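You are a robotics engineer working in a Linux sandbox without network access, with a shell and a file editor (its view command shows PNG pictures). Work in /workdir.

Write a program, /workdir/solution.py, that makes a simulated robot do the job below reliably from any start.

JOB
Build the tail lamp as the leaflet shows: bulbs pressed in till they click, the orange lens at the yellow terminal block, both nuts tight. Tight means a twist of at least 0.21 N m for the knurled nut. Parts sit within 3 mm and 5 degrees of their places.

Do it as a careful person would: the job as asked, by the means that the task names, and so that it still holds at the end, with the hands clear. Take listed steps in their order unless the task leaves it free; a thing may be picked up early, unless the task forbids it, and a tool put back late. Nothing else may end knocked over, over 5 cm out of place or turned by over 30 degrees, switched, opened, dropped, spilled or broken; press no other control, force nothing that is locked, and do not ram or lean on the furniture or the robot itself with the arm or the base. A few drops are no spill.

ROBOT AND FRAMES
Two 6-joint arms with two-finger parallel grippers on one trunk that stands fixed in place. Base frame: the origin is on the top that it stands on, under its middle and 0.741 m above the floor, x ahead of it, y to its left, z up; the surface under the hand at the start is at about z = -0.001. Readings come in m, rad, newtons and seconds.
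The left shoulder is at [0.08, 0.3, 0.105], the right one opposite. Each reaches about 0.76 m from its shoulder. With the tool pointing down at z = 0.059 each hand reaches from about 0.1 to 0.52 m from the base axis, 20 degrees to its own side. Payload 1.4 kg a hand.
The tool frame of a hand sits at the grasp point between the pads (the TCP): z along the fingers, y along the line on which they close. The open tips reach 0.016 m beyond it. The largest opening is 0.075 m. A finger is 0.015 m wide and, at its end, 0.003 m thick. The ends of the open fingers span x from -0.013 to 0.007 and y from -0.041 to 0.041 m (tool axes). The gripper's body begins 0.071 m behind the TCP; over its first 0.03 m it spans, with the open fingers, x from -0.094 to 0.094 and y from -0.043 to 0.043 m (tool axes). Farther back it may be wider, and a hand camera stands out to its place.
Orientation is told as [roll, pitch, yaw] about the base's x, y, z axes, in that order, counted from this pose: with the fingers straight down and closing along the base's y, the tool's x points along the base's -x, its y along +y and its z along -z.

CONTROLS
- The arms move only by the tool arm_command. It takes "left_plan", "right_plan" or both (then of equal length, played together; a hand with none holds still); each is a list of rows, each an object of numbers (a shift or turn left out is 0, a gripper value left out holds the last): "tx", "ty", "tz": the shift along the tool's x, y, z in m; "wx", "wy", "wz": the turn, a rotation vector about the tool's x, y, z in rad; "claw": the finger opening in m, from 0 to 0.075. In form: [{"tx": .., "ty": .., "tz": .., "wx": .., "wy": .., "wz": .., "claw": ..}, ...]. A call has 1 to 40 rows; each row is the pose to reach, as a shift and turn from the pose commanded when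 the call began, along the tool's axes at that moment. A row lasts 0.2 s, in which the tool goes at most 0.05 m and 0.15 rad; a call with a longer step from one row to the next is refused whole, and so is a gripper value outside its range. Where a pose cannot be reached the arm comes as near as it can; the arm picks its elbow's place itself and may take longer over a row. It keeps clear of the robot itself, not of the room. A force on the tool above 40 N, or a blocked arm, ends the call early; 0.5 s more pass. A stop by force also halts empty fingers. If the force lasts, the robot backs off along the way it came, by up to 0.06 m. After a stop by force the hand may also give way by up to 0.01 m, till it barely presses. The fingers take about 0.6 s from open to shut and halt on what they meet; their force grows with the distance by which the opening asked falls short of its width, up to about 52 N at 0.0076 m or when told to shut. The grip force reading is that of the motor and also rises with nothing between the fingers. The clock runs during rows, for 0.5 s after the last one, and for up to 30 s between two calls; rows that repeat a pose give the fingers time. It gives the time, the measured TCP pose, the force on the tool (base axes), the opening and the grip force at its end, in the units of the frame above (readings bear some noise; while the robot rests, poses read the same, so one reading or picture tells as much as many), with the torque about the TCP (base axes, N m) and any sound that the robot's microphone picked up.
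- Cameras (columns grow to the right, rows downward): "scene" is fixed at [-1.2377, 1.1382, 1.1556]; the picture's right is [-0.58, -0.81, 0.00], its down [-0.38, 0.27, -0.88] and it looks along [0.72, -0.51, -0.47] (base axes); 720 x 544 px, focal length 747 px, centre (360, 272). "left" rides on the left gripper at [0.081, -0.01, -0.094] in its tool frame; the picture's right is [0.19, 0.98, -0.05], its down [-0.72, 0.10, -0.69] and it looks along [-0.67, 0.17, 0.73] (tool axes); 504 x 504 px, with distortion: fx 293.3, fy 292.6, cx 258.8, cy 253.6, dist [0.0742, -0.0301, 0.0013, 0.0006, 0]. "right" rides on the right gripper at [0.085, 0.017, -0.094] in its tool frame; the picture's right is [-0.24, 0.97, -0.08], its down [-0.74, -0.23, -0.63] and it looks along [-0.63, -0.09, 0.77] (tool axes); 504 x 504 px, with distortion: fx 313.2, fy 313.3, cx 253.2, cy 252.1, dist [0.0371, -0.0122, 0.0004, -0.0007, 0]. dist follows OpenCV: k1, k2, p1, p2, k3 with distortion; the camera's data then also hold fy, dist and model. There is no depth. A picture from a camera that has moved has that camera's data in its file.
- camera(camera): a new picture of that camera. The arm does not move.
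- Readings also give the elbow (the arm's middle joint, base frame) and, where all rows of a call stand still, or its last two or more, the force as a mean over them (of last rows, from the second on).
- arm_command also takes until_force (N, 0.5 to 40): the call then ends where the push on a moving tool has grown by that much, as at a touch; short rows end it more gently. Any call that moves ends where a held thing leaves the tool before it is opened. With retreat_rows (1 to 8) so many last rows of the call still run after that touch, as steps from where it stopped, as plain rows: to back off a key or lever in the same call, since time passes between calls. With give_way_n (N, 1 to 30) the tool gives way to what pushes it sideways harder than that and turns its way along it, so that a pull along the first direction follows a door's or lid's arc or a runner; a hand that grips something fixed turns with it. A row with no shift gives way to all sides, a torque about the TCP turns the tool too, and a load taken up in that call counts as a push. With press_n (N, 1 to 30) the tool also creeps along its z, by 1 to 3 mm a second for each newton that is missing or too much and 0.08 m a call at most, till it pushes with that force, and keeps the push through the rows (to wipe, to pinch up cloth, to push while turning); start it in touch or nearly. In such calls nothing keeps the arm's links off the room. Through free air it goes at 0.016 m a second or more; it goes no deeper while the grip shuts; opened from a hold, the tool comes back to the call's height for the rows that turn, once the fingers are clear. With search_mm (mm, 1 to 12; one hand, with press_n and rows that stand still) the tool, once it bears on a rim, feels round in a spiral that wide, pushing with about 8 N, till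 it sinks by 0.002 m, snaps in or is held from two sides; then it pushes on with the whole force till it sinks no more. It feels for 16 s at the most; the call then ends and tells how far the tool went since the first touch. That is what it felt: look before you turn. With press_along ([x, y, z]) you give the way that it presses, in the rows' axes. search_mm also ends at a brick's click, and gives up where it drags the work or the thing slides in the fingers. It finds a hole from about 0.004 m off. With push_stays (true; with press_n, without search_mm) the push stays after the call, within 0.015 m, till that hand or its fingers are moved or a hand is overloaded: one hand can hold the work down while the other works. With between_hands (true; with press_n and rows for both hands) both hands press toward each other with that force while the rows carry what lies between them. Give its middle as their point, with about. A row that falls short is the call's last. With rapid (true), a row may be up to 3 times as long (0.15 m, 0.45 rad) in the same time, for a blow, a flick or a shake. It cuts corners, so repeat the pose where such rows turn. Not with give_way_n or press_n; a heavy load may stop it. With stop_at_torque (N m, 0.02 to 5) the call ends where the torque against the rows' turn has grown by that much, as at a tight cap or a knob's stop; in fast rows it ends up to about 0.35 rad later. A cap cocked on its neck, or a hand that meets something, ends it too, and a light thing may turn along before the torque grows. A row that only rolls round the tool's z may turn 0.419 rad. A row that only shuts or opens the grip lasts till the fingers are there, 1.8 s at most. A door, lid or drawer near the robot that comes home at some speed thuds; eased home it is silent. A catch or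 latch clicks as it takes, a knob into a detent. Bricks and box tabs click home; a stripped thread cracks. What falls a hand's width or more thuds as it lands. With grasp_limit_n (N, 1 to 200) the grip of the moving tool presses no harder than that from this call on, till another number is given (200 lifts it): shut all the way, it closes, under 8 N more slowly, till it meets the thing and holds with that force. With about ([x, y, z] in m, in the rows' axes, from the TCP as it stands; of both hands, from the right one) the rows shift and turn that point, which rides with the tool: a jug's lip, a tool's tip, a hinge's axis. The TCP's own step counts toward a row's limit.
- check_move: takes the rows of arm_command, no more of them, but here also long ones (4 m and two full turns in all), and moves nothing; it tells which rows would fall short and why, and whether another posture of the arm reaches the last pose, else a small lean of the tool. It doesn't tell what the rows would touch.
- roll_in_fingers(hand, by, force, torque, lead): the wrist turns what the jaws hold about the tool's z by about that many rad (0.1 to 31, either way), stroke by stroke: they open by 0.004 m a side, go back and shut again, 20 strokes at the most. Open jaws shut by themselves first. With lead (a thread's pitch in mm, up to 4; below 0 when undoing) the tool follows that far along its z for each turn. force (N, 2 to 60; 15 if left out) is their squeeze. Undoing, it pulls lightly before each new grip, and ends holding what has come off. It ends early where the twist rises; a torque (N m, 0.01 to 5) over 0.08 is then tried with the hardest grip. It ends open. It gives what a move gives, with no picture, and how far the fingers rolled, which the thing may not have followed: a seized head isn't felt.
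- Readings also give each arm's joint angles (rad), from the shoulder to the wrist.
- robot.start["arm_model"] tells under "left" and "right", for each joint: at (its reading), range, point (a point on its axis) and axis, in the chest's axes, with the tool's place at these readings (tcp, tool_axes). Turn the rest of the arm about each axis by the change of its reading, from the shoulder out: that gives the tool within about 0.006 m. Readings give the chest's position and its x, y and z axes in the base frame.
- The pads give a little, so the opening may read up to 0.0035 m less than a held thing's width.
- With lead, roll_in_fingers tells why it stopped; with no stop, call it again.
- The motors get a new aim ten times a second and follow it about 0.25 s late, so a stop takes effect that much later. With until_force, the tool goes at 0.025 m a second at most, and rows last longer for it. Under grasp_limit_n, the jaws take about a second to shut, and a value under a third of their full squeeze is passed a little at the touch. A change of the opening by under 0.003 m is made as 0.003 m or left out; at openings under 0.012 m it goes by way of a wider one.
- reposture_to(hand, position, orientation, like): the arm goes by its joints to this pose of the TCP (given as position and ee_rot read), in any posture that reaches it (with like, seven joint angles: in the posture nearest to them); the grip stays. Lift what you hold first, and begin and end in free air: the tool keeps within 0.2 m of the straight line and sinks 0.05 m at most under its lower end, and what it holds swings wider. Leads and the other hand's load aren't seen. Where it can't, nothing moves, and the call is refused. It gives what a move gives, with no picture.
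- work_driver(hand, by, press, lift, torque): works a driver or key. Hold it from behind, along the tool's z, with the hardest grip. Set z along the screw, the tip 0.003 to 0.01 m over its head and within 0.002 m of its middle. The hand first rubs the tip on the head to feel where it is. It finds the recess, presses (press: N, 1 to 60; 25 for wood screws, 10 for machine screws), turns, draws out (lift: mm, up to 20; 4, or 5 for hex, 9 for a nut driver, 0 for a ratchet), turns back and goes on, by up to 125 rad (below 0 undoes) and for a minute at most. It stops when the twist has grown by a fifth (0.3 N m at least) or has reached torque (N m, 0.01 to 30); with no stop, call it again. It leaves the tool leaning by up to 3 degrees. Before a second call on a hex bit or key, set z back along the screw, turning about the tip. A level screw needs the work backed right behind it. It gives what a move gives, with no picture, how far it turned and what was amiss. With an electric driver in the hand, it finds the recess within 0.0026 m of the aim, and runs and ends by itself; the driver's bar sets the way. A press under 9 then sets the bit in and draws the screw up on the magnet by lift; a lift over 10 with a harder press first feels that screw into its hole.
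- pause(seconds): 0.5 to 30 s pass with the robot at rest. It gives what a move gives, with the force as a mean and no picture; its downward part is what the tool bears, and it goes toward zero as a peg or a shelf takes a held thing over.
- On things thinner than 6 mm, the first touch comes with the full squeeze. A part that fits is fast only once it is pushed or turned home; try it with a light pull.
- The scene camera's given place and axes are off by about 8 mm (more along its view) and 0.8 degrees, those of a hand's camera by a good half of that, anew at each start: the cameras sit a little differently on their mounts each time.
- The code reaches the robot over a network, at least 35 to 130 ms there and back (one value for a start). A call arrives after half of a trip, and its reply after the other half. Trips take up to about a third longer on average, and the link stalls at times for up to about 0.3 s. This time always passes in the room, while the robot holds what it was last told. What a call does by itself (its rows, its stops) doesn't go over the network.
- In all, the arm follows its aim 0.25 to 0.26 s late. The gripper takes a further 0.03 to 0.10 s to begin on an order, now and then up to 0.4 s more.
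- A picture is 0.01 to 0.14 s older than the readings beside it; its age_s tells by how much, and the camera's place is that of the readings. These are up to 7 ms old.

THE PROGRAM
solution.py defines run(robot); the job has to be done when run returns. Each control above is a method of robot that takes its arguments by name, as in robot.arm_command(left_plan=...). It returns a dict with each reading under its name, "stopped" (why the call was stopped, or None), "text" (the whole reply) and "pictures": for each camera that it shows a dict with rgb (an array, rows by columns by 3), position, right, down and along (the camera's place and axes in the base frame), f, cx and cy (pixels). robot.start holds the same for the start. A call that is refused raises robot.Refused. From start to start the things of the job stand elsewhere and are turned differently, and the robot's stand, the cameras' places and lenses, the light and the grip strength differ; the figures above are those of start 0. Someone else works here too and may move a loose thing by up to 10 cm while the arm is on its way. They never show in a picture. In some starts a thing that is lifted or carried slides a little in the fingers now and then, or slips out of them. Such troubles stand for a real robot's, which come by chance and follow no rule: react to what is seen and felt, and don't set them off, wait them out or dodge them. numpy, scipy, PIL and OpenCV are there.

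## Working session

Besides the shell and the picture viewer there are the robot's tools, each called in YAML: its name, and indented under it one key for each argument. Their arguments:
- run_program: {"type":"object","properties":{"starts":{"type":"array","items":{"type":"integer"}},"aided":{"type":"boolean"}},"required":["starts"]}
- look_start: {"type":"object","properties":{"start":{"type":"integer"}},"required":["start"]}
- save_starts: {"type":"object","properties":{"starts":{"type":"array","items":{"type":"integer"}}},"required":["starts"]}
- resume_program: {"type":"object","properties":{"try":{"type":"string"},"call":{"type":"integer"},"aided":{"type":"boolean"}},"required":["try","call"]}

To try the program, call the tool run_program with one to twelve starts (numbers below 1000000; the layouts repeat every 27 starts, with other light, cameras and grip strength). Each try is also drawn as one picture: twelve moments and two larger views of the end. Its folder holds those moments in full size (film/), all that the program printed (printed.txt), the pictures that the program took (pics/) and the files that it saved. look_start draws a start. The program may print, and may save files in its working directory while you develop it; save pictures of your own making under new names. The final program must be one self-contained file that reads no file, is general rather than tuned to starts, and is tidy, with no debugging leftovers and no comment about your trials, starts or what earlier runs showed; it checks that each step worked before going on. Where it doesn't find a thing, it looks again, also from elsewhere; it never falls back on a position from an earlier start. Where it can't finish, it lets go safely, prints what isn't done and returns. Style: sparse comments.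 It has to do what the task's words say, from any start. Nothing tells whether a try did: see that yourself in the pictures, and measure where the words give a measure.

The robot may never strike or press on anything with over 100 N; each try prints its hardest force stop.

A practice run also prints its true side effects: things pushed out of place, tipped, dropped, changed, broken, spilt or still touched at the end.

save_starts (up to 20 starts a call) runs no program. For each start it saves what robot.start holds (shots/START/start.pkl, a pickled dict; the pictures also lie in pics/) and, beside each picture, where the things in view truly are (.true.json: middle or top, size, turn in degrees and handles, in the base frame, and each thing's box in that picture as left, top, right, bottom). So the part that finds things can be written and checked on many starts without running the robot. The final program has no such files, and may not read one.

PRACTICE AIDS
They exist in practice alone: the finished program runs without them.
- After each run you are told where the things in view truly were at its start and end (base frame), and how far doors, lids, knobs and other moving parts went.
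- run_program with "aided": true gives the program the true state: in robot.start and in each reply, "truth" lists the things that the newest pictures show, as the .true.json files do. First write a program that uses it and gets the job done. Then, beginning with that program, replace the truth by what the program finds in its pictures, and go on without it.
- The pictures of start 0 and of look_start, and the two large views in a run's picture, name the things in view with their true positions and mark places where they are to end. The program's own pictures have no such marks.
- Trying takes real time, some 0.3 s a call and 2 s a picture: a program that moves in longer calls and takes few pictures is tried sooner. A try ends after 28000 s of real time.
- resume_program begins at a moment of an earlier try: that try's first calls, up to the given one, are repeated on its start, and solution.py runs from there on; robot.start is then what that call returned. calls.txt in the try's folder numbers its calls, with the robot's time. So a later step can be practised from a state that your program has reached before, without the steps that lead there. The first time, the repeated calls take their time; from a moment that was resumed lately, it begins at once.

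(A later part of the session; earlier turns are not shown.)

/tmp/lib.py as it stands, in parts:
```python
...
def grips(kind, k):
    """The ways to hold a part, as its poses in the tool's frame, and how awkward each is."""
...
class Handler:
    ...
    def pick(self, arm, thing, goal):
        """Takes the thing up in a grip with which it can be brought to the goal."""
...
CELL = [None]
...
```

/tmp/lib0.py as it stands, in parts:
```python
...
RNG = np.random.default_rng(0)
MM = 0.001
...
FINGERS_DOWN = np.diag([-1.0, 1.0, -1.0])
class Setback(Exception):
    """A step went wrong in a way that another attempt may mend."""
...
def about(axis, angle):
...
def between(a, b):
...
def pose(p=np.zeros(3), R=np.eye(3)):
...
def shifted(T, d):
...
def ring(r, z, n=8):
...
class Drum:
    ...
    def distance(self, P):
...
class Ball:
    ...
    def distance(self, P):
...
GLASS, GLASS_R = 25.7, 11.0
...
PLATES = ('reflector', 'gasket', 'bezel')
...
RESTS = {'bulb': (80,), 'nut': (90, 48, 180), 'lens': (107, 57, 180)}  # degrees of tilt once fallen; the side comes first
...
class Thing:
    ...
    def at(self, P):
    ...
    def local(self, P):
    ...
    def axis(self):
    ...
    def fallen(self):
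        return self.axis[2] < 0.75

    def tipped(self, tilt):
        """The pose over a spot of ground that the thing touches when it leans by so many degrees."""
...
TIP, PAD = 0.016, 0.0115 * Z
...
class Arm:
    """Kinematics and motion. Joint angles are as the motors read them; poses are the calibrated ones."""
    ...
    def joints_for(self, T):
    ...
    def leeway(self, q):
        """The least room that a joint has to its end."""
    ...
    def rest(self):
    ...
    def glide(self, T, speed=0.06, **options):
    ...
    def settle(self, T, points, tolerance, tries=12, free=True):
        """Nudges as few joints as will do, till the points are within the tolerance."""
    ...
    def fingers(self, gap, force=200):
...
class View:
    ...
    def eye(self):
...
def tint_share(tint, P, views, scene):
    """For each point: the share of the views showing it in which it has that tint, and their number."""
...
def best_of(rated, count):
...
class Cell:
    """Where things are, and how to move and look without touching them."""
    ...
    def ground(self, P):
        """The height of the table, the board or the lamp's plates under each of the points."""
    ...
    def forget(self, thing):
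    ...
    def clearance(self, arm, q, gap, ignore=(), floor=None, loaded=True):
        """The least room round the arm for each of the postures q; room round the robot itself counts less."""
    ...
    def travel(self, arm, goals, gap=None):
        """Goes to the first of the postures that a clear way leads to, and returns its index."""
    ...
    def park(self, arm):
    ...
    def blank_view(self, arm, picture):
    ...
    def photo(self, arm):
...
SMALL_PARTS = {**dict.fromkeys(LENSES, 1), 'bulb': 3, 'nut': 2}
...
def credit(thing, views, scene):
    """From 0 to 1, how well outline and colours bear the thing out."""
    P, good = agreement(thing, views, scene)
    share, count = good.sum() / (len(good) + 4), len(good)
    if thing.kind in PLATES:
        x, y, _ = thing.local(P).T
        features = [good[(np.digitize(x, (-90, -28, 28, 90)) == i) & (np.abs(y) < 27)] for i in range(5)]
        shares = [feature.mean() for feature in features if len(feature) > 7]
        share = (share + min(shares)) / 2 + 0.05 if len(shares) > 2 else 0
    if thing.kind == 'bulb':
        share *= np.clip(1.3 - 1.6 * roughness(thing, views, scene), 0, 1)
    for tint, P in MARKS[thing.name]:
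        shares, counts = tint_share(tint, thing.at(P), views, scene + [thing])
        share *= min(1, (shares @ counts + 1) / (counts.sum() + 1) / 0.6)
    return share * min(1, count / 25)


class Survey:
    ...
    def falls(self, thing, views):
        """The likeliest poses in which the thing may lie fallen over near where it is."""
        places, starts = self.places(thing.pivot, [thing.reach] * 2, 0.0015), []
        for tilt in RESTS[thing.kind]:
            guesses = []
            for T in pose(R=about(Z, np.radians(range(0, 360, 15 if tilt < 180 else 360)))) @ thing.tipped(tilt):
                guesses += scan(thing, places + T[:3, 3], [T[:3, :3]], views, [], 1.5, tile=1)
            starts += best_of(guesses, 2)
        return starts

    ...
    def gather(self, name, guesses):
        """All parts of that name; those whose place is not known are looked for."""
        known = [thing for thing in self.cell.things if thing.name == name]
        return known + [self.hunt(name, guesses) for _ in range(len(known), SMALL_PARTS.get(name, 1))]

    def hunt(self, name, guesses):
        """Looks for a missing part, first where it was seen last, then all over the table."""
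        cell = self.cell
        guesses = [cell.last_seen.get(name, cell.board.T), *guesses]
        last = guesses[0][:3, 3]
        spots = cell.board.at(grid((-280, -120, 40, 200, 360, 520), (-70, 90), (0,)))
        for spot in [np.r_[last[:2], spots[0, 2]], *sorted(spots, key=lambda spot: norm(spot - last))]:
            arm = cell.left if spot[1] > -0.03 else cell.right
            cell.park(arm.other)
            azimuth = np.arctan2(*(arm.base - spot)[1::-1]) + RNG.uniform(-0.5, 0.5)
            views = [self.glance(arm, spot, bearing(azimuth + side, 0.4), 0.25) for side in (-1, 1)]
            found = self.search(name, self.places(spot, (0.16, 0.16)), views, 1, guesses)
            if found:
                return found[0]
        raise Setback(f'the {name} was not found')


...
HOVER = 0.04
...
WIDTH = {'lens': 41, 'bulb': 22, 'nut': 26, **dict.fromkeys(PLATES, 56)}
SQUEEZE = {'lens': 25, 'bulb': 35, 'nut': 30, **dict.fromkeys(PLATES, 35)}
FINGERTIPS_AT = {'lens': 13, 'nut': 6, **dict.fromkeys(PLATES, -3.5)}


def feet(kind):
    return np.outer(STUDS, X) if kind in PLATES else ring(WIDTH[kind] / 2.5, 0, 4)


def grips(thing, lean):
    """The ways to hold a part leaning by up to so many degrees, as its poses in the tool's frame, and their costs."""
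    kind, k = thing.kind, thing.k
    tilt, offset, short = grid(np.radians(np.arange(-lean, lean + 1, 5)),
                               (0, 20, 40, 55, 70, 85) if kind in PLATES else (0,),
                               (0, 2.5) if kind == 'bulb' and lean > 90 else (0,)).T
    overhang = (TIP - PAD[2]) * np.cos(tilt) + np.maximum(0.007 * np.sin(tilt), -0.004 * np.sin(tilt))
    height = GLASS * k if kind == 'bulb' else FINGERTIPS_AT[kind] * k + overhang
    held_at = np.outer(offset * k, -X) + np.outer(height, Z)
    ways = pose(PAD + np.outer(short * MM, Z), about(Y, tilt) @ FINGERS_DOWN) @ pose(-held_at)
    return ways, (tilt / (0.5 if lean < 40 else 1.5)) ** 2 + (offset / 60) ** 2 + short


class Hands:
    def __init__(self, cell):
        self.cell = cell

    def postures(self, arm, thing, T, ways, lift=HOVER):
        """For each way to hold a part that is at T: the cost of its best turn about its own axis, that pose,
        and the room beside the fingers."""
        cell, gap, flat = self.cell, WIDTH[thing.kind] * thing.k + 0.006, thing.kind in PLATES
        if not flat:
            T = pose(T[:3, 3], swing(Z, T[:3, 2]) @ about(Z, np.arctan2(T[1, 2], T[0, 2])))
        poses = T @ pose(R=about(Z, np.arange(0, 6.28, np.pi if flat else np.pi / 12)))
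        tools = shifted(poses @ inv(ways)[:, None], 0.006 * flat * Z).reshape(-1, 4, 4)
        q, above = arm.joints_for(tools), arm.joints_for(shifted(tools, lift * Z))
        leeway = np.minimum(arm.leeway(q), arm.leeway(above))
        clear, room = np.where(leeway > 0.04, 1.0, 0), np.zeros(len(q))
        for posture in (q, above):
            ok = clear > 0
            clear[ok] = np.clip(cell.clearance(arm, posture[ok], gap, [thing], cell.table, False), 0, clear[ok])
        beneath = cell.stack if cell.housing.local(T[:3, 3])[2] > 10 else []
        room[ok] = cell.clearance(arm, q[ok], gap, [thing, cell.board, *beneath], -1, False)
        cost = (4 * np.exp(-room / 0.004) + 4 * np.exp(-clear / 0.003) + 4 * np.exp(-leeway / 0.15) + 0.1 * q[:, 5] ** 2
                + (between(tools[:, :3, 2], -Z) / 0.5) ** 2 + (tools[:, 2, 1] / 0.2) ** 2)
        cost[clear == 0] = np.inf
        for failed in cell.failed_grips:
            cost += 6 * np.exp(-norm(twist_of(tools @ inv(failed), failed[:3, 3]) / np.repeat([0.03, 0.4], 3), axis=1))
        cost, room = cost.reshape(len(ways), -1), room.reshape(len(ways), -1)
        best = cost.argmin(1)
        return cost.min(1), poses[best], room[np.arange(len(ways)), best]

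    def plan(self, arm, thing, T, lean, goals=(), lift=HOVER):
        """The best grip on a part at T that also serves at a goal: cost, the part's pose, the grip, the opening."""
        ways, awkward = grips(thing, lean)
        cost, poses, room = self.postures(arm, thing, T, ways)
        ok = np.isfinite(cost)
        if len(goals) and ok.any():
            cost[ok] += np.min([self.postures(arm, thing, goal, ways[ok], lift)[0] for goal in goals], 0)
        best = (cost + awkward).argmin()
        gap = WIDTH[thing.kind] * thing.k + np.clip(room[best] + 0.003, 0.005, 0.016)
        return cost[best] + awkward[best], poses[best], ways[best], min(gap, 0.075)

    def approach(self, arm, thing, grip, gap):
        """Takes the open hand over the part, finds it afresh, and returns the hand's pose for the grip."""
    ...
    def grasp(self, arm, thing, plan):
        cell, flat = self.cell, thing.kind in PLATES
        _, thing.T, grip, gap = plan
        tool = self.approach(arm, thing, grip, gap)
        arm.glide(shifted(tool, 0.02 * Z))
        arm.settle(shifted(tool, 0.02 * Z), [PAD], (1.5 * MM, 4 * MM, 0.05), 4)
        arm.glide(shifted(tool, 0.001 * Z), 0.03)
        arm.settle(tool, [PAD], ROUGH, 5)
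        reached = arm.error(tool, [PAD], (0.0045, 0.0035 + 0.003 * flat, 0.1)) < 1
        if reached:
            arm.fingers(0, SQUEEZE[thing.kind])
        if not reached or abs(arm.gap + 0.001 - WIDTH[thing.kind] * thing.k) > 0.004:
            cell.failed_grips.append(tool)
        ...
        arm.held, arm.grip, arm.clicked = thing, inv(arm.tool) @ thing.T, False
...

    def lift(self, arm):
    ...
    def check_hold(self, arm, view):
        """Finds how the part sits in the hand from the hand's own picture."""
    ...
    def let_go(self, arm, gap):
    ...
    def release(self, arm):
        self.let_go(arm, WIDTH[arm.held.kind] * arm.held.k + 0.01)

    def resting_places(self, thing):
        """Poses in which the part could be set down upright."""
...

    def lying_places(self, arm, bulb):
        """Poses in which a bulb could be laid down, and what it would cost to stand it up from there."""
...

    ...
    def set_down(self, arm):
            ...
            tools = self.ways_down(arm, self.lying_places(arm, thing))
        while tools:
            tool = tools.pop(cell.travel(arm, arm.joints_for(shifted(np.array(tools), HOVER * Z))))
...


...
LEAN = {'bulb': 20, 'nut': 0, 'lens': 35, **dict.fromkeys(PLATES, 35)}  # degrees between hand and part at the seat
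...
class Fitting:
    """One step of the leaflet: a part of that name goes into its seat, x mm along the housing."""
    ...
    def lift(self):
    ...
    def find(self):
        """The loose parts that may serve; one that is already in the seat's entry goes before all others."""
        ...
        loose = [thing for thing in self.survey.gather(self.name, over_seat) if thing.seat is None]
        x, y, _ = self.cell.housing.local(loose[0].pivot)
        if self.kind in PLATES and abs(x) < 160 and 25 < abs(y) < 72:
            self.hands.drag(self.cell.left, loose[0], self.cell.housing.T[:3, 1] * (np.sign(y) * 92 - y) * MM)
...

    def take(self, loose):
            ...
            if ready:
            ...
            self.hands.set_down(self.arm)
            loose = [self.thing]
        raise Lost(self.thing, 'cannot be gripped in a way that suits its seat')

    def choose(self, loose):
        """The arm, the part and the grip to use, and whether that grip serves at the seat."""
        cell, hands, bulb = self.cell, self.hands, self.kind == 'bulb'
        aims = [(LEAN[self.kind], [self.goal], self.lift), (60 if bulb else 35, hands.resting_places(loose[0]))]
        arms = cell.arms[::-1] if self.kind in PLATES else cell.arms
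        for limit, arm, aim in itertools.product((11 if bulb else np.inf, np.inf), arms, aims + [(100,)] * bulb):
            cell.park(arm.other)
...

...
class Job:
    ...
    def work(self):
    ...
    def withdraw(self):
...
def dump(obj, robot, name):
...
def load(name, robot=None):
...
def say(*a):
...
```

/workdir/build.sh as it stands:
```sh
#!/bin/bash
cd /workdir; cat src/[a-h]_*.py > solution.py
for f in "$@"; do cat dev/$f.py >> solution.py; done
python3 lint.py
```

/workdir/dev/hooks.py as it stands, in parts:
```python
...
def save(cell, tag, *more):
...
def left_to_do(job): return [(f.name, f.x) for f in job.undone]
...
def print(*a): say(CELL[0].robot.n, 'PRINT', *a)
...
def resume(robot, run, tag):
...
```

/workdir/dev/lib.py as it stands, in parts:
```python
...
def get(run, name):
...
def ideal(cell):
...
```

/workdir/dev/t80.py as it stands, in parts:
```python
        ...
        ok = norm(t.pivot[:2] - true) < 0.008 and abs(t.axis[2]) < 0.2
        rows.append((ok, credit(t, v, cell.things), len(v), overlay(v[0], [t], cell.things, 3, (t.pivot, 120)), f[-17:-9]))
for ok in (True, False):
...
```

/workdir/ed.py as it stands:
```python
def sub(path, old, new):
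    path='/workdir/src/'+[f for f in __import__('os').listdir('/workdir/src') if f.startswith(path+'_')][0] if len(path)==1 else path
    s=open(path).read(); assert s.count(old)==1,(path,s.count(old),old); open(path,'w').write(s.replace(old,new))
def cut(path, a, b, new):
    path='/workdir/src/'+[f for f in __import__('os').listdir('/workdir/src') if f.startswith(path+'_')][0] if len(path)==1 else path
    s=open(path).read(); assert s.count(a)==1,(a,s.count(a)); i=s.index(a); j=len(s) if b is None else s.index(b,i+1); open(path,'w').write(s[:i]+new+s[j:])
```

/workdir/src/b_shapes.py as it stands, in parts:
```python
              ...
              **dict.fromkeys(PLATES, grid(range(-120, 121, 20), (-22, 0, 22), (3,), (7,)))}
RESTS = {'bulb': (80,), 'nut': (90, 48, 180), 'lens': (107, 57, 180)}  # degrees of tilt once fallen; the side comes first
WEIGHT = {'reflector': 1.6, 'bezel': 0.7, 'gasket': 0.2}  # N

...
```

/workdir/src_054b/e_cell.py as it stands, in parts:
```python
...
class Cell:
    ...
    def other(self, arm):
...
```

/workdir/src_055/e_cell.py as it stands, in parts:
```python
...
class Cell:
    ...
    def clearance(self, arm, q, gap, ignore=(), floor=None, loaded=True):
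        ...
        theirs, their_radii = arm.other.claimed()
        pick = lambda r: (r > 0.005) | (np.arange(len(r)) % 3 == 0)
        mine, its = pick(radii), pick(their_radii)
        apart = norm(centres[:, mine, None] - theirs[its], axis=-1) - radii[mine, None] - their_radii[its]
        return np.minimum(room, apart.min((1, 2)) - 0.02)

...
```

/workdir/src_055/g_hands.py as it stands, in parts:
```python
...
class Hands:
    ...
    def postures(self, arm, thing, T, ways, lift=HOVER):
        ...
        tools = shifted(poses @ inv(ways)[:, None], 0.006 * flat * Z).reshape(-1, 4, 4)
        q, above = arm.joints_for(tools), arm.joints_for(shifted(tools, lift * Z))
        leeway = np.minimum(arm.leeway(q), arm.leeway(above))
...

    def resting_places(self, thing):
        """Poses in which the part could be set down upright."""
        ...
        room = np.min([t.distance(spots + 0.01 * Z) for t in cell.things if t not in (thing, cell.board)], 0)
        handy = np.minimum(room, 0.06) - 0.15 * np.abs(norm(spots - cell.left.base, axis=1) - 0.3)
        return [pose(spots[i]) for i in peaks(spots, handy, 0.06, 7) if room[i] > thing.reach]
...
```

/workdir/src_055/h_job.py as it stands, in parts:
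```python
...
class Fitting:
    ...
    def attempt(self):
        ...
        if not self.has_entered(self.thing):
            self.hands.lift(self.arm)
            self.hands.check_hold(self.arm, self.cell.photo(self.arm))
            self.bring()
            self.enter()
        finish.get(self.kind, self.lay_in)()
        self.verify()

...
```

View /workdir/v/b.jpg

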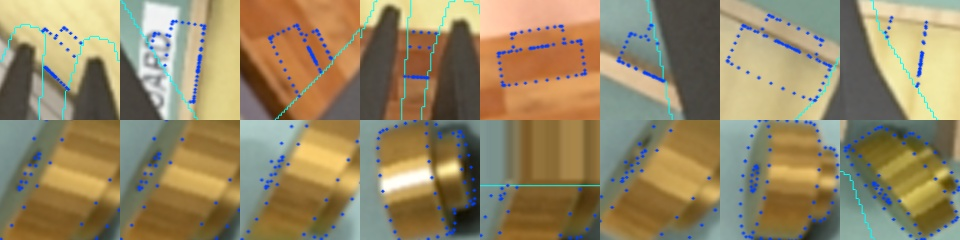

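```bash
cd /workdir; export OMP_NUM_THREADS=1; python3 - <<'E'
from ed import *
sub('f','''        shares, counts = tint_share(tint, thing.at(P), views, scene + [thing])
''','''        if thing.fallen and thing.kind != 'bulb':
            shares, counts = tint_share(tint, thing.pivot + ring(0.2, 0.7) * thing.reach, views, scene)
        else:
            shares, counts = tint_share(tint, thing.at(P), views, scene + [thing])
''')
sub('f','''        """The likeliest poses in which the thing may lie fallen over near where it is."""
''','''        """The likeliest poses in which the thing may lie fallen over near where it is; one view cannot tell."""
''')
sub('f','''        for tilt in RESTS[thing.kind]:
''','''        for tilt in RESTS[thing.kind] if len(views) > 1 else ():
''')
sub('f','''        return known + [self.hunt(name, guesses) for _ in range(len(known), SMALL_PARTS.get(name, 1))]
''','''        for _ in range(len(known), SMALL_PARTS.get(name, 1)):
            known += self.hunt(name, guesses)
        return known
''')
sub('f','''            if found:
                return found[0]
        raise Setback(f'the {name} was not found')
''','''            if found:
                break
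        return found
''')
sub('g','''FINGERTIPS_AT = {'lens': 13, 'nut': 6, **dict.fromkeys(PLATES, -3.5)}
''','''FINGERTIPS_AT = {'lens': 13, 'nut': 6, **dict.fromkeys(PLATES, -3.5)}
WAIST = {'lens': (7.7, 49), 'nut': (10.7, 26), 'bulb': (GLASS, 22)}  # height and width; a fallen part is held there
SLANT = {'lens': 38, 'nut': 22}  # degrees from which a part that is let go settles upright


def width(thing):
    return (WAIST[thing.kind][1] if thing.fallen else WIDTH[thing.kind]) * thing.k
''')
sub('b','''        return self.axis[2] < 0.75
''','''        return self.kind in RESTS and self.axis[2] < 0.75
''')
sub('g','''    height = GLASS * k if kind == 'bulb' else FINGERTIPS_AT[kind] * k + overhang
''','''    height = WAIST[kind][0] * k if kind == 'bulb' or thing.fallen else FINGERTIPS_AT[kind] * k + overhang
''')
sub('g','''class Hands:
''','''def footings(thing, ways, tilt):
    """For each way to hold the part: the ground under it, in the tool's frame, if it is put down at that tilt."""
    return ways @ inv(thing.tipped(np.copysign(tilt, -ways[:, 0, 2]))) if tilt else ways


class Hands:
''')
sub('g','''self.cell, WIDTH[thing.kind] * thing.k + 0.006,''','''self.cell, width(thing) + 0.006,''')
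sub('g','''    def plan(self, arm, thing, T, lean, goals=(), lift=HOVER):''','''    def plan(self, arm, thing, T, lean, goals=(), tilt=0, lift=HOVER):''')
sub('g','''            cost[ok] += np.min([self.postures(arm, thing, goal, ways[ok], lift)[0] for goal in goals], 0)
''','''            there = footings(thing, ways[ok], tilt)
            cost[ok] += np.min([self.postures(arm, thing, goal, there, lift)[0] for goal in goals], 0)
''')
sub('g','''        gap = WIDTH[thing.kind] * thing.k + np.clip''','''        gap = width(thing) + np.clip''')
sub('g','''abs(arm.gap + 0.001 - WIDTH[thing.kind] * thing.k) > 0.004''','''abs(arm.gap + 0.001 - width(thing)) > 0.004''')
sub('g','''        self.let_go(arm, WIDTH[arm.held.kind] * arm.held.k + 0.01)
''','''        self.let_go(arm, max(arm.gap, WIDTH[arm.held.kind] * arm.held.k) + 0.01)
''')
cut('g','''    def lying_places(self''','''        while tools:''','''    def lying_places(self, arm, thing, places):
        """Poses in which the part could be laid on its side, and what it would cost to stand it up from there."""
        sides = pose(R=about(Z, np.radians(range(0, 360, 45)))) @ thing.tipped(RESTS[thing.kind][0])
        return [(T, 0, min(self.plan(arm, thing, T, 75, places, SLANT.get(thing.kind, 0))[0], 50))
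                for place in places[:4] for T in place @ sides]

    def ways_down(self, arm, places):
        options = []
        for T, tilt, onward in places:
            way = footings(arm.held, arm.grip[None], tilt)
            cost, poses, _ = self.postures(arm, arm.held, shifted(T, 0.002 * Z), way)
            if np.isfinite(cost[0]):
                options.append((-cost[0] - onward, shifted(poses[0] @ inv(way[0]), -0.002 * Z)))
        return best_of(options, 6)

    def set_down(self, arm):
        """Stands the part up or, if it is held too far askew for that, lays it on its side."""
        cell, thing = self.cell, arm.held
        places = self.resting_places(thing)
        tools = self.ways_down(arm, [(T, tilt, tilt / 10) for T in places for tilt in {0, SLANT.get(thing.kind, 0)}])
        if not tools and thing.kind in RESTS:
            tools = self.ways_down(arm, self.lying_places(arm, thing, places))
''')
sub('h','''        x, y, _ = self.cell.housing.local(loose[0].pivot)
''','''        if not loose:
            raise Setback(f'the {self.name} was not found')
        x, y, _ = self.cell.housing.local(loose[0].pivot)
''')
sub('h','''            loose = [self.thing]
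        raise''','''            loose = [self.thing]
            if between(self.thing.axis, Z) > 0.2:
                self.cell.forget(self.thing)
                loose = self.find()
        raise''')
sub('h','''        aims = [(LEAN[self.kind], [self.goal], self.lift), (60 if bulb else 35, hands.resting_places(loose[0]))]
''','''        places = hands.resting_places(loose[0])
        aims = [(LEAN[self.kind], [self.goal], 0, self.lift), (60 if bulb else 35, places)]
        if self.kind in SLANT:
            aims.append((90, places, SLANT[self.kind]))
        if self.kind in RESTS:
            aims.append((100 if bulb else 180, places, RESTS[self.kind][0]))
''')
sub('h','''arms, aims + [(100,)] * bulb):''','''arms, aims):''')
E
cat > dev/r_x.py <<'E'
def run(robot):
    s = int(os.getcwd().split('start')[-1].split('_')[0])
    job = resume(robot, '055', {241: '603', 245: '706'}[s])
    try:
        job.work(); job.withdraw(); say('DONE', left_to_do(job))
    except Exception: say('EXC', traceback.format_exc())
    pickle.dump(CELL[0].robot.log, open('calls.pkl', 'wb'))
E
./build.sh dbg hooks r_x; cd dev; sed -i 's/rows.append/if len(v) > 1: rows.append/' t80.py; python3 t80.py | cut -c1-900 &
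cat > t81.py <<'E'
# ideal-motion righting: python3 t81.py RUN ck name tilt n
from lib import *
import lib0
run, ck, name, tilt = sys.argv[1:5]; rng = np.random.default_rng(1)
for trial in range(int(sys.argv[5])):
    cell = get(run, 'ck_' + ck)[0]; ideal(cell); hands = Hands(cell)
    view = cell.blank_view(cell.left, cell.robot.start['pictures']['left']); Cell.photo = lambda s, a: view; lib0.track = lambda *a, **k: 1
    Arm.settle = lambda *a, **k: None
    for t in [t for t in cell.things if t.name == name and t.seat is None]: cell.things.remove(t)
    t = Thing(name.split()[-1], np.eye(4), cell.k, name)
    while True:
        p = cell.board.at([rng.uniform(-230, 200), rng.uniform(-130, 150), 0]); p[2] = cell.ground(p[None])[0]
        if min(o.distance(p + 0.01 * Z) for o in cell.things if o is not cell.board) > t.reach + 0.003: break
    az = rng.uniform(-3.14, 3.14); t.T = pose(p, about(Z, az)) @ t.tipped(float(tilt)); cell.things.append(t)
    Arm.fingers = lambda s, gap, force=0: setattr(s, 'gap', gap or width(t) - .001)
    f = Fitting(cell, name, 112 if name == 'nut' else 0); line = f'{np.round(cell.board.local(p))[:2]} az {np.degrees(az):.0f}:'; t0 = time.process_time()
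    try:
        for _ in range(4):
            arm, _, plan, ready = f.choose([t]); line += f' {arm.side[0]} c{plan[0]:.1f} lean {np.degrees(np.arctan2(-plan[2][0, 2], -plan[2][2, 2])):.0f}'
            if ready: line += ' READY'; break
            hands.grasp(arm, t, plan); hands.lift(arm); hands.set_down(arm)
            a = np.degrees(between(t.axis, Z)); line += f' -> {a:.0f} z{cell.board.local(t.pivot)[2]:.0f};'
            p = t.pivot; p[2] = cell.ground(p[None])[0]
            t.T = pose(p, about(Z, np.arctan2(t.axis[1], t.axis[0]))) @ t.tipped(0 if a < 45 else RESTS[t.kind][0])
    except Setback as e: line += f' {e}'
    print(line, f'{time.process_time() - t0:.0f}s', flush=True)
E
python3 t81.py 055_start245 706 nut 90 8; wait;  python3 t81.py 055_start245 706 nut 180 5 > /tmp/a.txt & python3 t81.py 055_start245 survey 'red lens' 180 5; wait; cat /tmp/a.txt
```

```text
[-10. 136.] az -128: l c9.2 lean -55 -> 22 z9; l c2.7 lean -0 READY 1s
[-48. 102.] az -33: l c13.0 lean 75 -> 22 z9; l c2.7 lean -0 READY 0s
[94. 21.] az -61: l c11.4 lean 70 -> 22 z9; l c3.3 lean -0 READY 0s
[192. 139.] az 81: l c8.4 lean 90 -> 90 z10; l c14.2 lean -35 -> 0 z7; l c2.7 lean -0 READY 9s
True 0.90/2 0.90/2 0.89/2 0.88/2 0.87/2 0.87/2 0.86/2 0.85/2 0.85/2 0.85/2 0.84/2 0.84/2 0.84/2 0.84/2 0.84/2 0.83/2 0.83/2 0.83/2 0.83/2 0.82/2 0.82/2 0.82/2 0.81/2 0.81/2 0.81/2 0.81/2 0.81/2 0.80/2 0.80/2 0.80/2 0.79/2 0.79/2 0.79/2 0.79/2 0.79/2 0.79/2 0.79/2 0.78/2 0.78/2 0.78/2 0.78/2 0.77/2 0.77/2 0.76/2 0.76/2 0.76/2 0.76/2 0.76/2 0.76/2 0.76/2 0.75/2 0.75/2 0.75/2 0.75/2 0.75/2 0.74/2 0.74/2 0.74/2 0.74/2 0.74/2 0.73/2 0.73/2 0.73/2 0.73/2 0.72/2 0.72/2 0.72/2 0.71/2 0.70/2 0.69/2
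False 0.73/2 0.71/2 0.68/2 0.67/2 0.64/2 0.64/2 0.64/2 0.63/2 0.62/2 0.62/2 0.61/2 0.61/2 0.61/2 0.61/2
[-161.  142.] az 6: l c3.1 lean 100 -> 90 z10; l c5.2 lean 60 -> 22 z9; l c3.3 lean -0 READY 10s
[-180.   45.] az 100: l c6.0 lean 65 -> 22 z9; l c3.3 lean -0 READY 1s
[ 34. 127.] az -166: l c4.8 lean -60 -> 22 z9; l c2.7 lean -0 READY 1s
[-3. -1.] az -157: l c5.9 lean -60 -> 22 z9; l c2.7 lean -0 READY 1s
[-168.  136.] az -68: l c6.8 lean 140 -> 107 z19; l c4.9 lean 75 -> 38 z20; l c1.3 lean 15 READY 6s
[-218.   81.] az 14: l c6.8 lean 140 -> 107 z19; l c4.9 lean 75 -> 38 z20; l c1.3 lean 15 READY 6s
[-161.  142.] az 6: l c6.9 lean -145 -> 107 z19; l c5.5 lean 85 -> 38 z20; l c1.3 lean 15 READY 6s
[-180.   45.] az 100: l c6.6 lean -145 -> 107 z19; l c5.5 lean 85 -> 38 z20; l c1.3 lean 15 READY 6s
[-213.   18.] az -15: l c7.2 lean 140 -> 107 z19; l c4.9 lean 75 -> 38 z20; l c1.3 lean 15 READY 6s
[-10. 136.] az -128: the nut cannot be gripped as it lies 0s
[-48. 102.] az -33: the nut cannot be gripped as it lies 0s
[94. 21.] az -61: the nut cannot be gripped as it lies 1s
[192. 139.] az 81: the nut cannot be gripped as it lies 0s
[-161.  142.] az 6: the nut cannot be gripped as it lies 0s
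```

```bash
cd /workdir; export OMP_NUM_THREADS=1; python3 - <<'E'
from ed import *
sub('g','''WAIST = {'lens': (7.7, 49), 'nut': (10.7, 26), 'bulb': (GLASS, 22)}  # height and width; a fallen part is held there
''','''WAIST = {'lens': (7.7, 49), 'nut': (7.5, 26), 'bulb': (GLASS, 22)}  # height and width; a fallen part is held there
''')
sub('h','''        for limit, arm, aim in itertools.product((11 if bulb else np.inf, np.inf), arms, aims):
''','''        choosy = bulb or all(thing.fallen for thing in loose)
        for limit, arm, aim in itertools.product([11] * choosy + [np.inf], arms, aims):
''')
E
cat > dev/r_x.py <<'E'
def overturn(job, thing, lean, tilt):
    cell, hands, arm = job.cell, job.hands, job.cell.left
    cell.park(arm.other); places = hands.resting_places(thing)
    plan = hands.plan(arm, thing, thing.T, lean, places, tilt); say('OVERTURN', thing.name, tilt, plan[0])
    hands.grasp(arm, thing, plan); hands.lift(arm)
    tools = hands.ways_down(arm, [(T, tilt, 0) for T in places])
    tool = tools[cell.travel(arm, arm.joints_for(shifted(np.array(tools), HOVER * Z)))]
    arm.glide(shifted(tool, 0.012 * Z)); arm.glide(shifted(tool, -0.002 * Z), 0.02, free=False); hands.release(arm)
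    cell.forget(thing); r = Survey(cell).hunt(thing.name, [])
    say(cell.robot.n, 'RESULT', thing.name, [(np.degrees(between(t.axis, Z)), cell.board.local(t.pivot)) for t in r])
    save(cell, f'{cell.robot.n}', left_to_do(job))
    return r[0]
def run(robot):
    s = int(os.getcwd().split('start')[-1].split('_')[0])
    job = resume(robot, '055', {241: '603', 245: '706', 244: 'survey'}[s])
    try:
        if s == 244:
            for name in ('red lens', 'nut', 'white lens', 'orange lens'):
                t = overturn(job, [t for t in job.cell.things if t.name == name][0], 60, 85 if name != 'nut' else 80)
                if t.fallen and t.axis[2] > -0.7 and name != 'orange lens': overturn(job, t, 180, 165)
        else:
            job.work(); job.withdraw(); say('DONE', left_to_do(job))
    except Exception: say('EXC', traceback.format_exc())
    pickle.dump(CELL[0].robot.log, open('calls.pkl', 'wb'))
E
./build.sh dbg hooks r_x; grep "CHECKPOINT survey" runs/055_start244/log.txt; cd dev; python3 t81.py 055_start245 706 nut 180 5
```

```text
CHECKPOINT survey 115
[-10. 136.] az -128: the nut cannot be gripped as it lies 0s
[-48. 102.] az -33: the nut cannot be gripped as it lies 1s
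[94. 21.] az -61: r c11.9 lean -130 there is no place to lay the nut down 3s
[192. 139.] az 81: the nut cannot be gripped as it lies 0s
[-161.  142.] az 6: the nut cannot be gripped as it lies 1s
```

resume_program:
  try: "055_start245"
  call: 706

```text
start 245: the program ran to its end; ended at 1418 s after 235 calls; force stops 0; side effects: none; picture: runs/056_start245/film.png
truly, at the start (base frame, m): lamp housing middle [0.223, 0.158, 0.028], turned -86.0 degrees; reflector plate middle [0.253, -0.277, 0.013], turned -86.0 degrees; cork gasket middle [0.328, -0.272, 0.014], turned 94.0 degrees; lamp bezel middle [0.401, -0.274, 0.012], turned 93.0 degrees; orange lens middle [0.319, 0.085, 0.015], turned 100.0 degrees; red lens middle [0.354, 0.175, 0.015], turned -44.0 degrees; white lens middle [0.398, 0.249, 0.015], turned -2.0 degrees; push-in bulb middle [0.229, 0.337, 0.019], turned -52.0 degrees; push-in bulb middle [0.284, 0.276, 0.011], turned 174.0 degrees; push-in bulb middle [0.418, 0.317, 0.008], turned -41.0 degrees; knurled nut middle [0.224, 0.426, 0.009], turned -59.0 degrees; knurled nut middle [0.291, 0.377, 0.009], turned 175.0 degrees; plate board middle [0.323, -0.272, 0.002], turned -86.0 degrees; lamp board middle [0.29, 0.232, 0.002], turned -86.0 degrees; tail lamp leaflet middle [0.593, 0.031, 0.126], turned -86.0 degrees
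truly, at the end (base frame, m): lamp housing middle [0.223, 0.158, 0.028], turned -86.0 degrees; reflector plate middle [0.23, 0.16, 0.027], turned -86.0 degrees; cork gasket middle [0.231, 0.158, 0.032], turned -86.0 degrees; lamp bezel middle [0.231, 0.158, 0.038], turned 94.0 degrees; red lens middle [0.231, 0.158, 0.043], turned -87.0 degrees; white lens middle [0.234, 0.102, 0.043], turned -67.0 degrees; knurled nut middle [0.224, 0.269, 0.05], turned -176.0 degrees; knurled nut middle [0.237, 0.049, 0.05], turned -13.0 degrees; plate board middle [0.323, -0.272, 0.002], turned -86.0 degrees; lamp board middle [0.29, 0.232, 0.002], turned -86.0 degrees; tail lamp leaflet middle [0.593, 0.031, 0.126], turned -86.0 degrees
```

```bash
cd /workdir; grep -h "PRINT\|EXC\|GRASP\|SEARCH\|VERIFY\|DONE\|track grasp" runs/056_start245/log.txt | cut -c1-150
```

```text
715 SEARCH nut [array([328.99, 385.08,  11.97])] [0.69 0.4  0.27] cpu 2
715 GRASP left nut [328.99 385.08  11.97] [0.93 0.38 0.02] cost 2.5 tilt -57.0 gap 42
  track grasp nut 0.83 credit 0.83 [  0.59   0.26  -0.64  29.3  -42.69  11.27]
743 SEARCH nut [array([349.8 , 234.65,  11.59])] [0.7  0.7  0.69] cpu 14
743 GRASP left nut [349.8  234.65  11.59] [-0.01  1.    0.01] cost 5.8 tilt 47.0 gap 42
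  track grasp nut 0.77 credit 0.77 [ 0.06 -2.69 -0.29  0.73  0.08  3.42]
771 SEARCH nut [array([336.03, 413.31,   8.74])] [0.63 0.57 0.4 ] cpu 16
771 GRASP left nut [336.03 413.31   8.74] [0. 0. 1.] cost 2.6 tilt 0.0 gap 42
  track grasp nut 0.70 credit 0.70 [ 0.6  -0.56  0.15  2.84  6.11  0.37]
937 VERIFY nut 0.75 [111.67  -0.31  42.96] ax [0.1  0.06] yaw -0.00
DONE []
```

resume_program:
  try: "055_start244"
  call: 115

```text
start 244: the program ran to its end; ended at 241 s after 54 calls; force stops 0; side effects: none; picture: runs/057_start244/film.png
truly, at the start (base frame, m): lamp housing middle [0.233, 0.138, 0.031], turned -88.0 degrees; reflector plate middle [0.252, -0.292, 0.014], turned -88.0 degrees; cork gasket middle [0.325, -0.292, 0.015], turned 91.0 degrees; lamp bezel middle [0.403, -0.288, 0.013], turned 92.0 degrees; orange lens middle [0.349, 0.03, 0.016], turned -134.0 degrees; red lens middle [0.361, 0.23, 0.016], turned -75.0 degrees; white lens middle [0.324, 0.12, 0.016], turned -130.0 degrees; push-in bulb middle [0.247, 0.33, 0.021], turned -164.0 degrees; push-in bulb middle [0.305, 0.332, 0.021], turned -61.0 degrees; push-in bulb middle [0.407, 0.308, 0.012], turned 116.0 degrees; knurled nut middle [0.323, 0.371, 0.01], turned 153.0 degrees; knurled nut middle [0.383, 0.404, 0.01], turned -7.0 degrees; plate board middle [0.323, -0.29, 0.003], turned -88.0 degrees; lamp board middle [0.309, 0.215, 0.002], turned -88.0 degrees; tail lamp leaflet middle [0.602, -0.009, 0.126], turned -89.0 degrees
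truly, at the end (base frame, m): lamp housing middle [0.233, 0.138, 0.031], turned -88.0 degrees; reflector plate middle [0.252, -0.292, 0.014], turned -88.0 degrees; cork gasket middle [0.325, -0.292, 0.015], turned 91.0 degrees; lamp bezel middle [0.403, -0.288, 0.013], turned 92.0 degrees; orange lens middle [0.349, 0.03, 0.016], turned -134.0 degrees; red lens middle [0.214, 0.429, 0.016], turned -47.0 degrees; white lens middle [0.324, 0.12, 0.016], turned -130.0 degrees; push-in bulb middle [0.247, 0.33, 0.021], turned -164.0 degrees; push-in bulb middle [0.305, 0.332, 0.021], turned -61.0 degrees; push-in bulb middle [0.405, 0.307, 0.012], turned 171.0 degrees; knurled nut middle [0.415, 0.137, 0.015], turned 31.0 degrees; knurled nut middle [0.384, 0.404, 0.01], turned -7.0 degrees; plate board middle [0.323, -0.29, 0.003], turned -88.0 degrees; lamp board middle [0.309, 0.215, 0.002], turned -88.0 degrees; tail lamp leaflet middle [0.602, -0.009, 0.126], turned -89.0 degrees
```

```bash
cd /workdir; grep -v "settle" runs/057_start244/log.txt | cut -c1-170 | tail -22
```

```text
CHECKPOINT 169 169
OVERTURN nut 165 inf
169 GRASP left nut [415.89 135.82  15.93] [-0.51  0.86  0.03] cost inf tilt 0.0 gap 33
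EXC Traceback (most recent call last):
  File "solution.py", line 2364, in run
    if t.fallen and t.axis[2] > -0.7 and name != 'orange lens': overturn(job, t, 180, 165)
                                                                ~~~~~~~~^^^^^^^^^^^^^^^^^^
  File "solution.py", line 2349, in overturn
    hands.grasp(arm, thing, plan); hands.lift(arm)
    ~~~~~~~~~~~^^^^^^^^^^^^^^^^^^
  File "solution.py", line 2296, in g
    before(self, *a, **k); return f(self, *a, **k)
                                  ~^^^^^^^^^^^^^^^
  File "solution.py", line 1709, in grasp
    tool = self.approach(arm, thing, grip, gap)
  File "solution.py", line 1697, in approach
    cell.travel(arm, arm.joints_for(shifted(thing.T @ inv(grip), HOVER * Z)), gap)
    ~~~~~~~~~~~^^^^^^^^^^^^^^^^^^^^^^^^^^^^^^^^^^^^^^^^^^^^^^^^^^^^^^^^^^^^^^^^^^^
  File "solution.py", line 1117, in travel
    raise Setback(f'the {arm.side} arm has no clear way')
<run_path>.Setback: the left arm has no clear way
```

```bash
cd /workdir; grep "OVERTURN\|RESULT\|SEARCH\|GRASP\|CHECKPOINT" runs/057_start244/log.txt | cut -c1-170; python3 - <<'E'
import pickle,numpy as np
for n,name,k,r in pickle.load(open('/workdir/runs/057_start244/calls.pkl','rb')):
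    if 122<n<137: print(n,name,np.round(r['left_position'],3),np.round(np.degrees(r['left_ee_rot'])),r['left_finger_gap'],r['left_contact_force'])
E
```

```text
OVERTURN red lens 85 5.6084066281658815
115 GRASP left red lens [364.06 227.68  15.96] [-0.    0.01  1.  ] cost 5.6 tilt -37.0 gap 58
143 SEARCH red lens [array([217.85, 427.79,  17.37])] [0.6  0.59 0.06] cpu 3
143 RESULT red lens [(np.float64(179.09074447362374), array([-203.45,  -83.58,   14.96]))]
CHECKPOINT 143 143
OVERTURN nut 80 5.708202154100921
143 GRASP left nut [326.56 369.49  12.59] [ 0.01 -0.01  1.  ] cost 5.7 tilt 37.0 gap 43
169 SEARCH nut [array([415.89, 135.82,  15.93])] [0.74 0.73 0.3 ] cpu 5
169 RESULT nut [(np.float64(88.36896349087515), array([74.58, 96.67, 13.61]))]
CHECKPOINT 169 169
OVERTURN nut 165 inf
169 GRASP left nut [415.89 135.82  15.93] [-0.51  0.86  0.03] cost inf tilt 0.0 gap 33
123 arm_command [0.357 0.238 0.047] [ -3. -38. -74.] 0.058 [0.3, 0.8, 1.4]
124 arm_command [0.357 0.238 0.028] [ -3. -38. -74.] 0.058 [-0.1, 0.8, 1.2]
125 arm_command [0.357 0.238 0.028] [ -3. -38. -74.] 0.0425 [1.2, 0.9, 1.6]
126 arm_command [0.356 0.238 0.046] [ -3. -38. -74.] 0.0425 [0.6, 0.6, -2.2]
127 arm_command [0.356 0.239 0.067] [ -3. -38. -74.] 0.0425 [2.2, -0.1, -1.7]
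129 arm_command [0.229 0.406 0.092] [  1.  42. 148.] 0.0425 [1.4, 2.7, 0.0]
130 arm_command [0.224 0.41  0.07 ] [  6.  42. 156.] 0.0425 [0.2, -0.8, 1.2]
131 arm_command [0.224 0.411 0.041] [  6.  42. 156.] 0.0425 [0.9, 0.7, 1.5]
132 arm_command [0.225 0.41  0.032] [  6.  42. 156.] 0.0425 [-1.9, -0.6, 3.4]
133 arm_command [0.225 0.41  0.032] [  6.  42. 156.] 0.0425 [-0.7, 0.8, -0.7]
134 arm_command [0.225 0.41  0.032] [  6.  42. 156.] 0.0536 [-0.4, 0.1, -0.6]
135 arm_command [0.226 0.41  0.062] [  6.  42. 157.] 0.0536 [-0.3, -0.3, -0.9]
```

```bash
cd /workdir; export OMP_NUM_THREADS=1; python3 - <<'E'
from ed import *
sub('b','''RESTS = {'bulb': (80,), 'nut': (90, 48, 180), 'lens': (107, 57, 180)}  # degrees of tilt once fallen; the side comes first
''','''RESTS = {'bulb': (80,), 'nut': (90, 48, 180), 'lens': (180, 155, 57)}  # degrees of tilt once fallen, likeliest first
''')
sub('g','''SLANT = {'lens': 38, 'nut': 22}  # degrees from which a part that is let go settles upright
''','''SLANT = {'lens': 35, 'nut': 22}  # degrees from which a part that is let go settles upright
''')
sub('e','''        pick = lambda r: (r > 0.005) | (np.arange(len(r)) % 3 == 0)
        mine, its = pick(radii), pick(their_radii)
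''','''        berth, thin = (0, 1) if arm.other.held in ignore else (0.02, 3)
        mine, its = ((r > 0.005) | (np.arange(len(r)) % thin == 0) for r in (radii, their_radii))
''')
sub('e','''apart.min((1, 2)) - 0.02)''','''apart.min((1, 2)) - berth)''')
sub('g','''class Hands:
''','''def way_off(arm, thing):
    return thing.axis if thing is arm.other.held else Z


class Hands:
''')
sub('g','''arm.joints_for(shifted(tools, lift * Z))''','''arm.joints_for(shifted(tools, lift * way_off(arm, thing)))''')
sub('g','''shifted(thing.T @ inv(grip), HOVER * Z)), gap)''','''shifted(thing.T @ inv(grip), HOVER * way_off(arm, thing))), gap)''')
sub('g','''        tool = self.approach(arm, thing, grip, gap)
        arm.glide(shifted(tool, 0.02 * Z))
        arm.settle(shifted(tool, 0.02 * Z), [PAD], (1.5 * MM, 4 * MM, 0.05), 4)
        arm.glide(shifted(tool, 0.001 * Z), 0.03)
''','''        tool, up = self.approach(arm, thing, grip, gap), way_off(arm, thing)
        arm.glide(shifted(tool, 0.02 * up))
        arm.settle(shifted(tool, 0.02 * up), [PAD], (1.5 * MM, 4 * MM, 0.05), 4)
        arm.glide(shifted(tool, 0.001 * up), 0.03)
''')
sub('g','''    def resting_places(self, thing):''','''    def hand_over(self, giver):
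        """Holds an overturned part out with its top upward, and takes it with the other hand."""
        cell, thing, taker, n = self.cell, giver.held, giver.other, 20000
        self.check_hold(giver, cell.photo(giver))
        heading, spin = (about(Z, RNG.uniform(0, 2 * np.pi, n)) for _ in range(2))
        poses = pose(RNG.uniform([0.2, -0.15, 0.12], [0.45, 0.15, 0.35], (n, 3)), heading @ about(Y, 0.6) @ spin)
        across = pose(HOVER * Z, about(Z, [-np.pi / 2, np.pi / 2]) @ FINGERS_DOWN)
        offers = giver.joints_for(poses @ inv(giver.grip))
        ease = np.minimum(giver.leeway(offers), np.max([taker.leeway(taker.joints_for(poses @ T)) for T in across], 0))
        offers = offers[np.argsort(-ease)[:60]]
        cell.travel(giver, offers[cell.clearance(giver, offers, giver.gap) > 0.02])
        plan = self.plan(taker, thing, thing.T, 25, self.resting_places(taker, thing))
        if np.isinf(plan[0]):
            raise Setback(f'the {thing.name} cannot be passed to the other hand')
        self.grasp(taker, thing, plan)
        giver.held = None
        giver.fingers(giver.gap + 0.012)
        giver.glide(giver.tool @ pose(-HOVER * Z), 0.03)
        cell.park(giver)

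    def resting_places(self, arm, thing):''')
sub('g','''norm(spots - cell.left.base, axis=1)''','''norm(spots - arm.base, axis=1)''')
sub('g','''        """Stands the part up or, if it is held too far askew for that, lays it on its side."""
        cell, thing = self.cell, arm.held
        places = self.resting_places(thing)
        tools = self.ways_down(arm, [(T, tilt, tilt / 10) for T in places for tilt in {0, SLANT.get(thing.kind, 0)}])
''','''        """Stands the part up or, if it is held too far askew for that, lays it down as it will rest."""
        cell, thing = self.cell, arm.held
        places = self.resting_places(arm, thing)
        tilts = (0, SLANT[thing.kind], 180) if thing.kind in SLANT else (0,)
        tools = self.ways_down(arm, [(T, tilt, tilt / 10) for T in places for tilt in tilts])
''')
sub('h','''            self.hands.lift(self.arm)
            self.hands.set_down(self.arm)
''','''            self.hands.lift(self.arm)
            if self.thing.axis[2] < -0.5:
                self.hands.hand_over(self.arm)
                self.arm = self.arm.other
            self.hands.set_down(self.arm)
''')
sub('h','''        places = hands.resting_places(loose[0])
''','''        places = hands.resting_places(cell.left, loose[0])
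''')
sub('h','''            aims.append((90, places, SLANT[self.kind]))
        if self.kind in RESTS:
            aims.append((100 if bulb else 180, places, RESTS[self.kind][0]))
''','''            aims += [(90, places, SLANT[self.kind]), (180,)]
        elif bulb:
            aims += [(100,)]
''')
sub('dev/t81.py','''hands.lift(arm); hands.set_down(arm)''','''hands.lift(arm)
            if t.axis[2] < -0.5:
                hands.hand_over(arm); arm = arm.other
            hands.set_down(arm)''')
sub('dev/t81.py','''    Arm.settle =''','''    Hands.check_hold = lambda *a: None
    Arm.settle =''')
sub('dev/t81.py','''for trial in''','''_g = Hands.grasp
def g(s, arm, t, plan):
    global line
    if arm.other.held: line += f' HO at {np.round(t.pivot, 2)} lee {arm.other.leeway(arm.other.q):.2f} c{plan[0]:.1f} lean {np.degrees(-plan[2][0, 2]):.0f} gap {plan[3] * 1e3:.0f}'
    _g(s, arm, t, plan)
Hands.grasp = g
for trial in''')
E
cd dev; python3 t81.py 055_start245 706 nut 180 6 > /tmp/a.txt 2>&1 & python3 t81.py 055_start241 survey 'red lens' 180 6; wait; cat /tmp/a.txt
```

```text
[-10. 136.] az -128: l c4.5 lean -165 the red lens cannot be passed to the other hand 2s
[-48. 102.] az -33: l c4.1 lean -160 the red lens cannot be passed to the other hand 1s
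[-21. 145.] az 166: l c4.1 lean -160 the red lens cannot be passed to the other hand 1s
[187.  14.] az -138: l c4.0 lean -160 the red lens cannot be passed to the other hand 1s
[38. 87.] az 41: l c4.1 lean -160 the red lens cannot be passed to the other hand 1s
[-203.   50.] az 127: l c4.0 lean -160 the red lens cannot be passed to the other hand 1s
[-10. 136.] az -128: the nut cannot be gripped as it lies 0s
[-48. 102.] az -33: l c5.9 lean -170 the nut cannot be passed to the other hand 1s
[94. 21.] az -61: l c5.9 lean -170 the nut cannot be passed to the other hand 1s
[192. 139.] az 81: l c8.2 lean -165 the nut cannot be passed to the other hand 1s
[-161.  142.] az 6: l c5.9 lean -165 the nut cannot be passed to the other hand 1s
[-180.   45.] az 100: l c5.9 lean -170 the nut cannot be passed to the other hand 1s
```

```bash
cd /workdir/dev; export OMP_NUM_THREADS=1; cat > t82.py <<'E'
from lib import *
cell = get('055_start241', 'ck_survey')[0]; giver, taker = cell.arms; n = 60000
print(np.degrees(giver.limits).round().T)
t = Thing('lens', pose(R=FINGERS_DOWN), cell.k); ways = grips(t, 180)[0]
for tilt in (0.6, 1.0, 1.4):
  for lean in (-140, -160, 180, 160, 140):
    grip = ways[(lean + 180) // 5]
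    heading, spin = (about(Z, RNG.uniform(0, 2 * np.pi, n)) for _ in range(2))
    poses = pose(RNG.uniform([0.15, -0.2, 0.1], [0.5, 0.2, 0.45], (n, 3)), heading @ about(Y, tilt) @ spin)
    across = pose(HOVER * Z, about(Z, [-np.pi / 2, np.pi / 2]) @ FINGERS_DOWN)
    offers = giver.joints_for(poses @ inv(grip))
    ease = np.minimum(giver.leeway(offers), np.max([taker.leeway(taker.joints_for(poses @ T)) for T in across], 0))
    i = np.argsort(-ease)[:60]; ok = cell.clearance(giver, offers[i], 0.05) > 0.02; j = i[ok][0] if ok.any() else i[0]
    print(tilt, lean, (ease > 0.1).sum(), ok.sum(), f'{ease[j]:.2f}', poses[j, :3, 3], poses[j, :3, 2], offers[j])
E
python3 t82.py
```

```text
[[-148.  -88.   24.  -88.    2. -118.]
 [ 173.  118.  175.   88.  178.  118.]]
0.6 -140 0 17 -0.21 [ 0.48 -0.1   0.35] [-0.5  -0.26  0.83] [ 0.71  1.57  0.23 -1.61  1.6   2.27]
0.6 -160 0 14 -0.24 [ 0.48 -0.08  0.37] [-0.34 -0.45  0.83] [ 0.54  1.46  0.23 -1.56  0.75 -2.22]
0.6 180 0 5 -0.26 [ 0.5  -0.06  0.39] [-0.31 -0.47  0.83] [ 0.6   1.47  0.23 -1.74  1.04 -1.41]
0.6 160 0 38 -0.09 [0.15 0.11 0.31] [ 0.13 -0.55  0.83] [ 0.64 -1.46  2.99 -0.74  1.1   0.4 ]
0.6 140 20 52 0.22 [0.15 0.02 0.26] [ 0.03 -0.56  0.83] [ 0.75 -0.65  2.83 -1.14  0.74  0.54]
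1.0 -140 75 27 0.14 [0.21 0.1  0.2 ] [-0.09 -0.84  0.54] [ 0.14 -0.01  2.37  1.4   0.18  1.08]
1.0 -160 6 40 0.13 [0.16 0.11 0.38] [ 0.32 -0.78  0.54] [ 0.64 -1.28  2.77 -0.46  0.84 -1.93]
1.0 180 32 53 0.30 [0.17 0.07 0.36] [ 0.06 -0.84  0.54] [ 0.63 -0.9   2.76 -1.11  0.93  0.45]
1.0 160 286 57 0.52 [0.16 0.01 0.33] [-0.16 -0.83  0.54] [ 0.69 -0.57  2.47 -0.88  0.55  0.58]
1.0 140 1302 42 0.68 [ 0.29 -0.11  0.21] [-0.34 -0.77  0.54] [ 0.89 -0.02  2.35 -0.85  0.98 -0.57]
1.4 -140 1642 40 0.65 [0.21 0.04 0.45] [-0.15 -0.97  0.17] [ 0.74 -0.76  2.4  -0.67  1.33  1.38]
1.4 -160 854 52 0.66 [0.19 0.   0.41] [-0.01 -0.99  0.17] [ 0.81 -0.64  2.4  -0.73  1.14  1.04]
1.4 180 1337 55 0.70 [ 0.18 -0.02  0.43] [-0.02 -0.99  0.17] [ 0.74 -0.47  2.01 -0.28  0.78  1.02]
1.4 160 2447 51 0.80 [0.16 0.01 0.35] [-0.33 -0.93  0.17] [ 0.92 -0.7   2.05  0.3   0.84 -0.74]
1.4 140 2589 55 0.87 [ 0.25 -0.03  0.32] [-0.38 -0.91  0.17] [ 1.   -0.49  2.06  0.16  1.24 -1.08]
```

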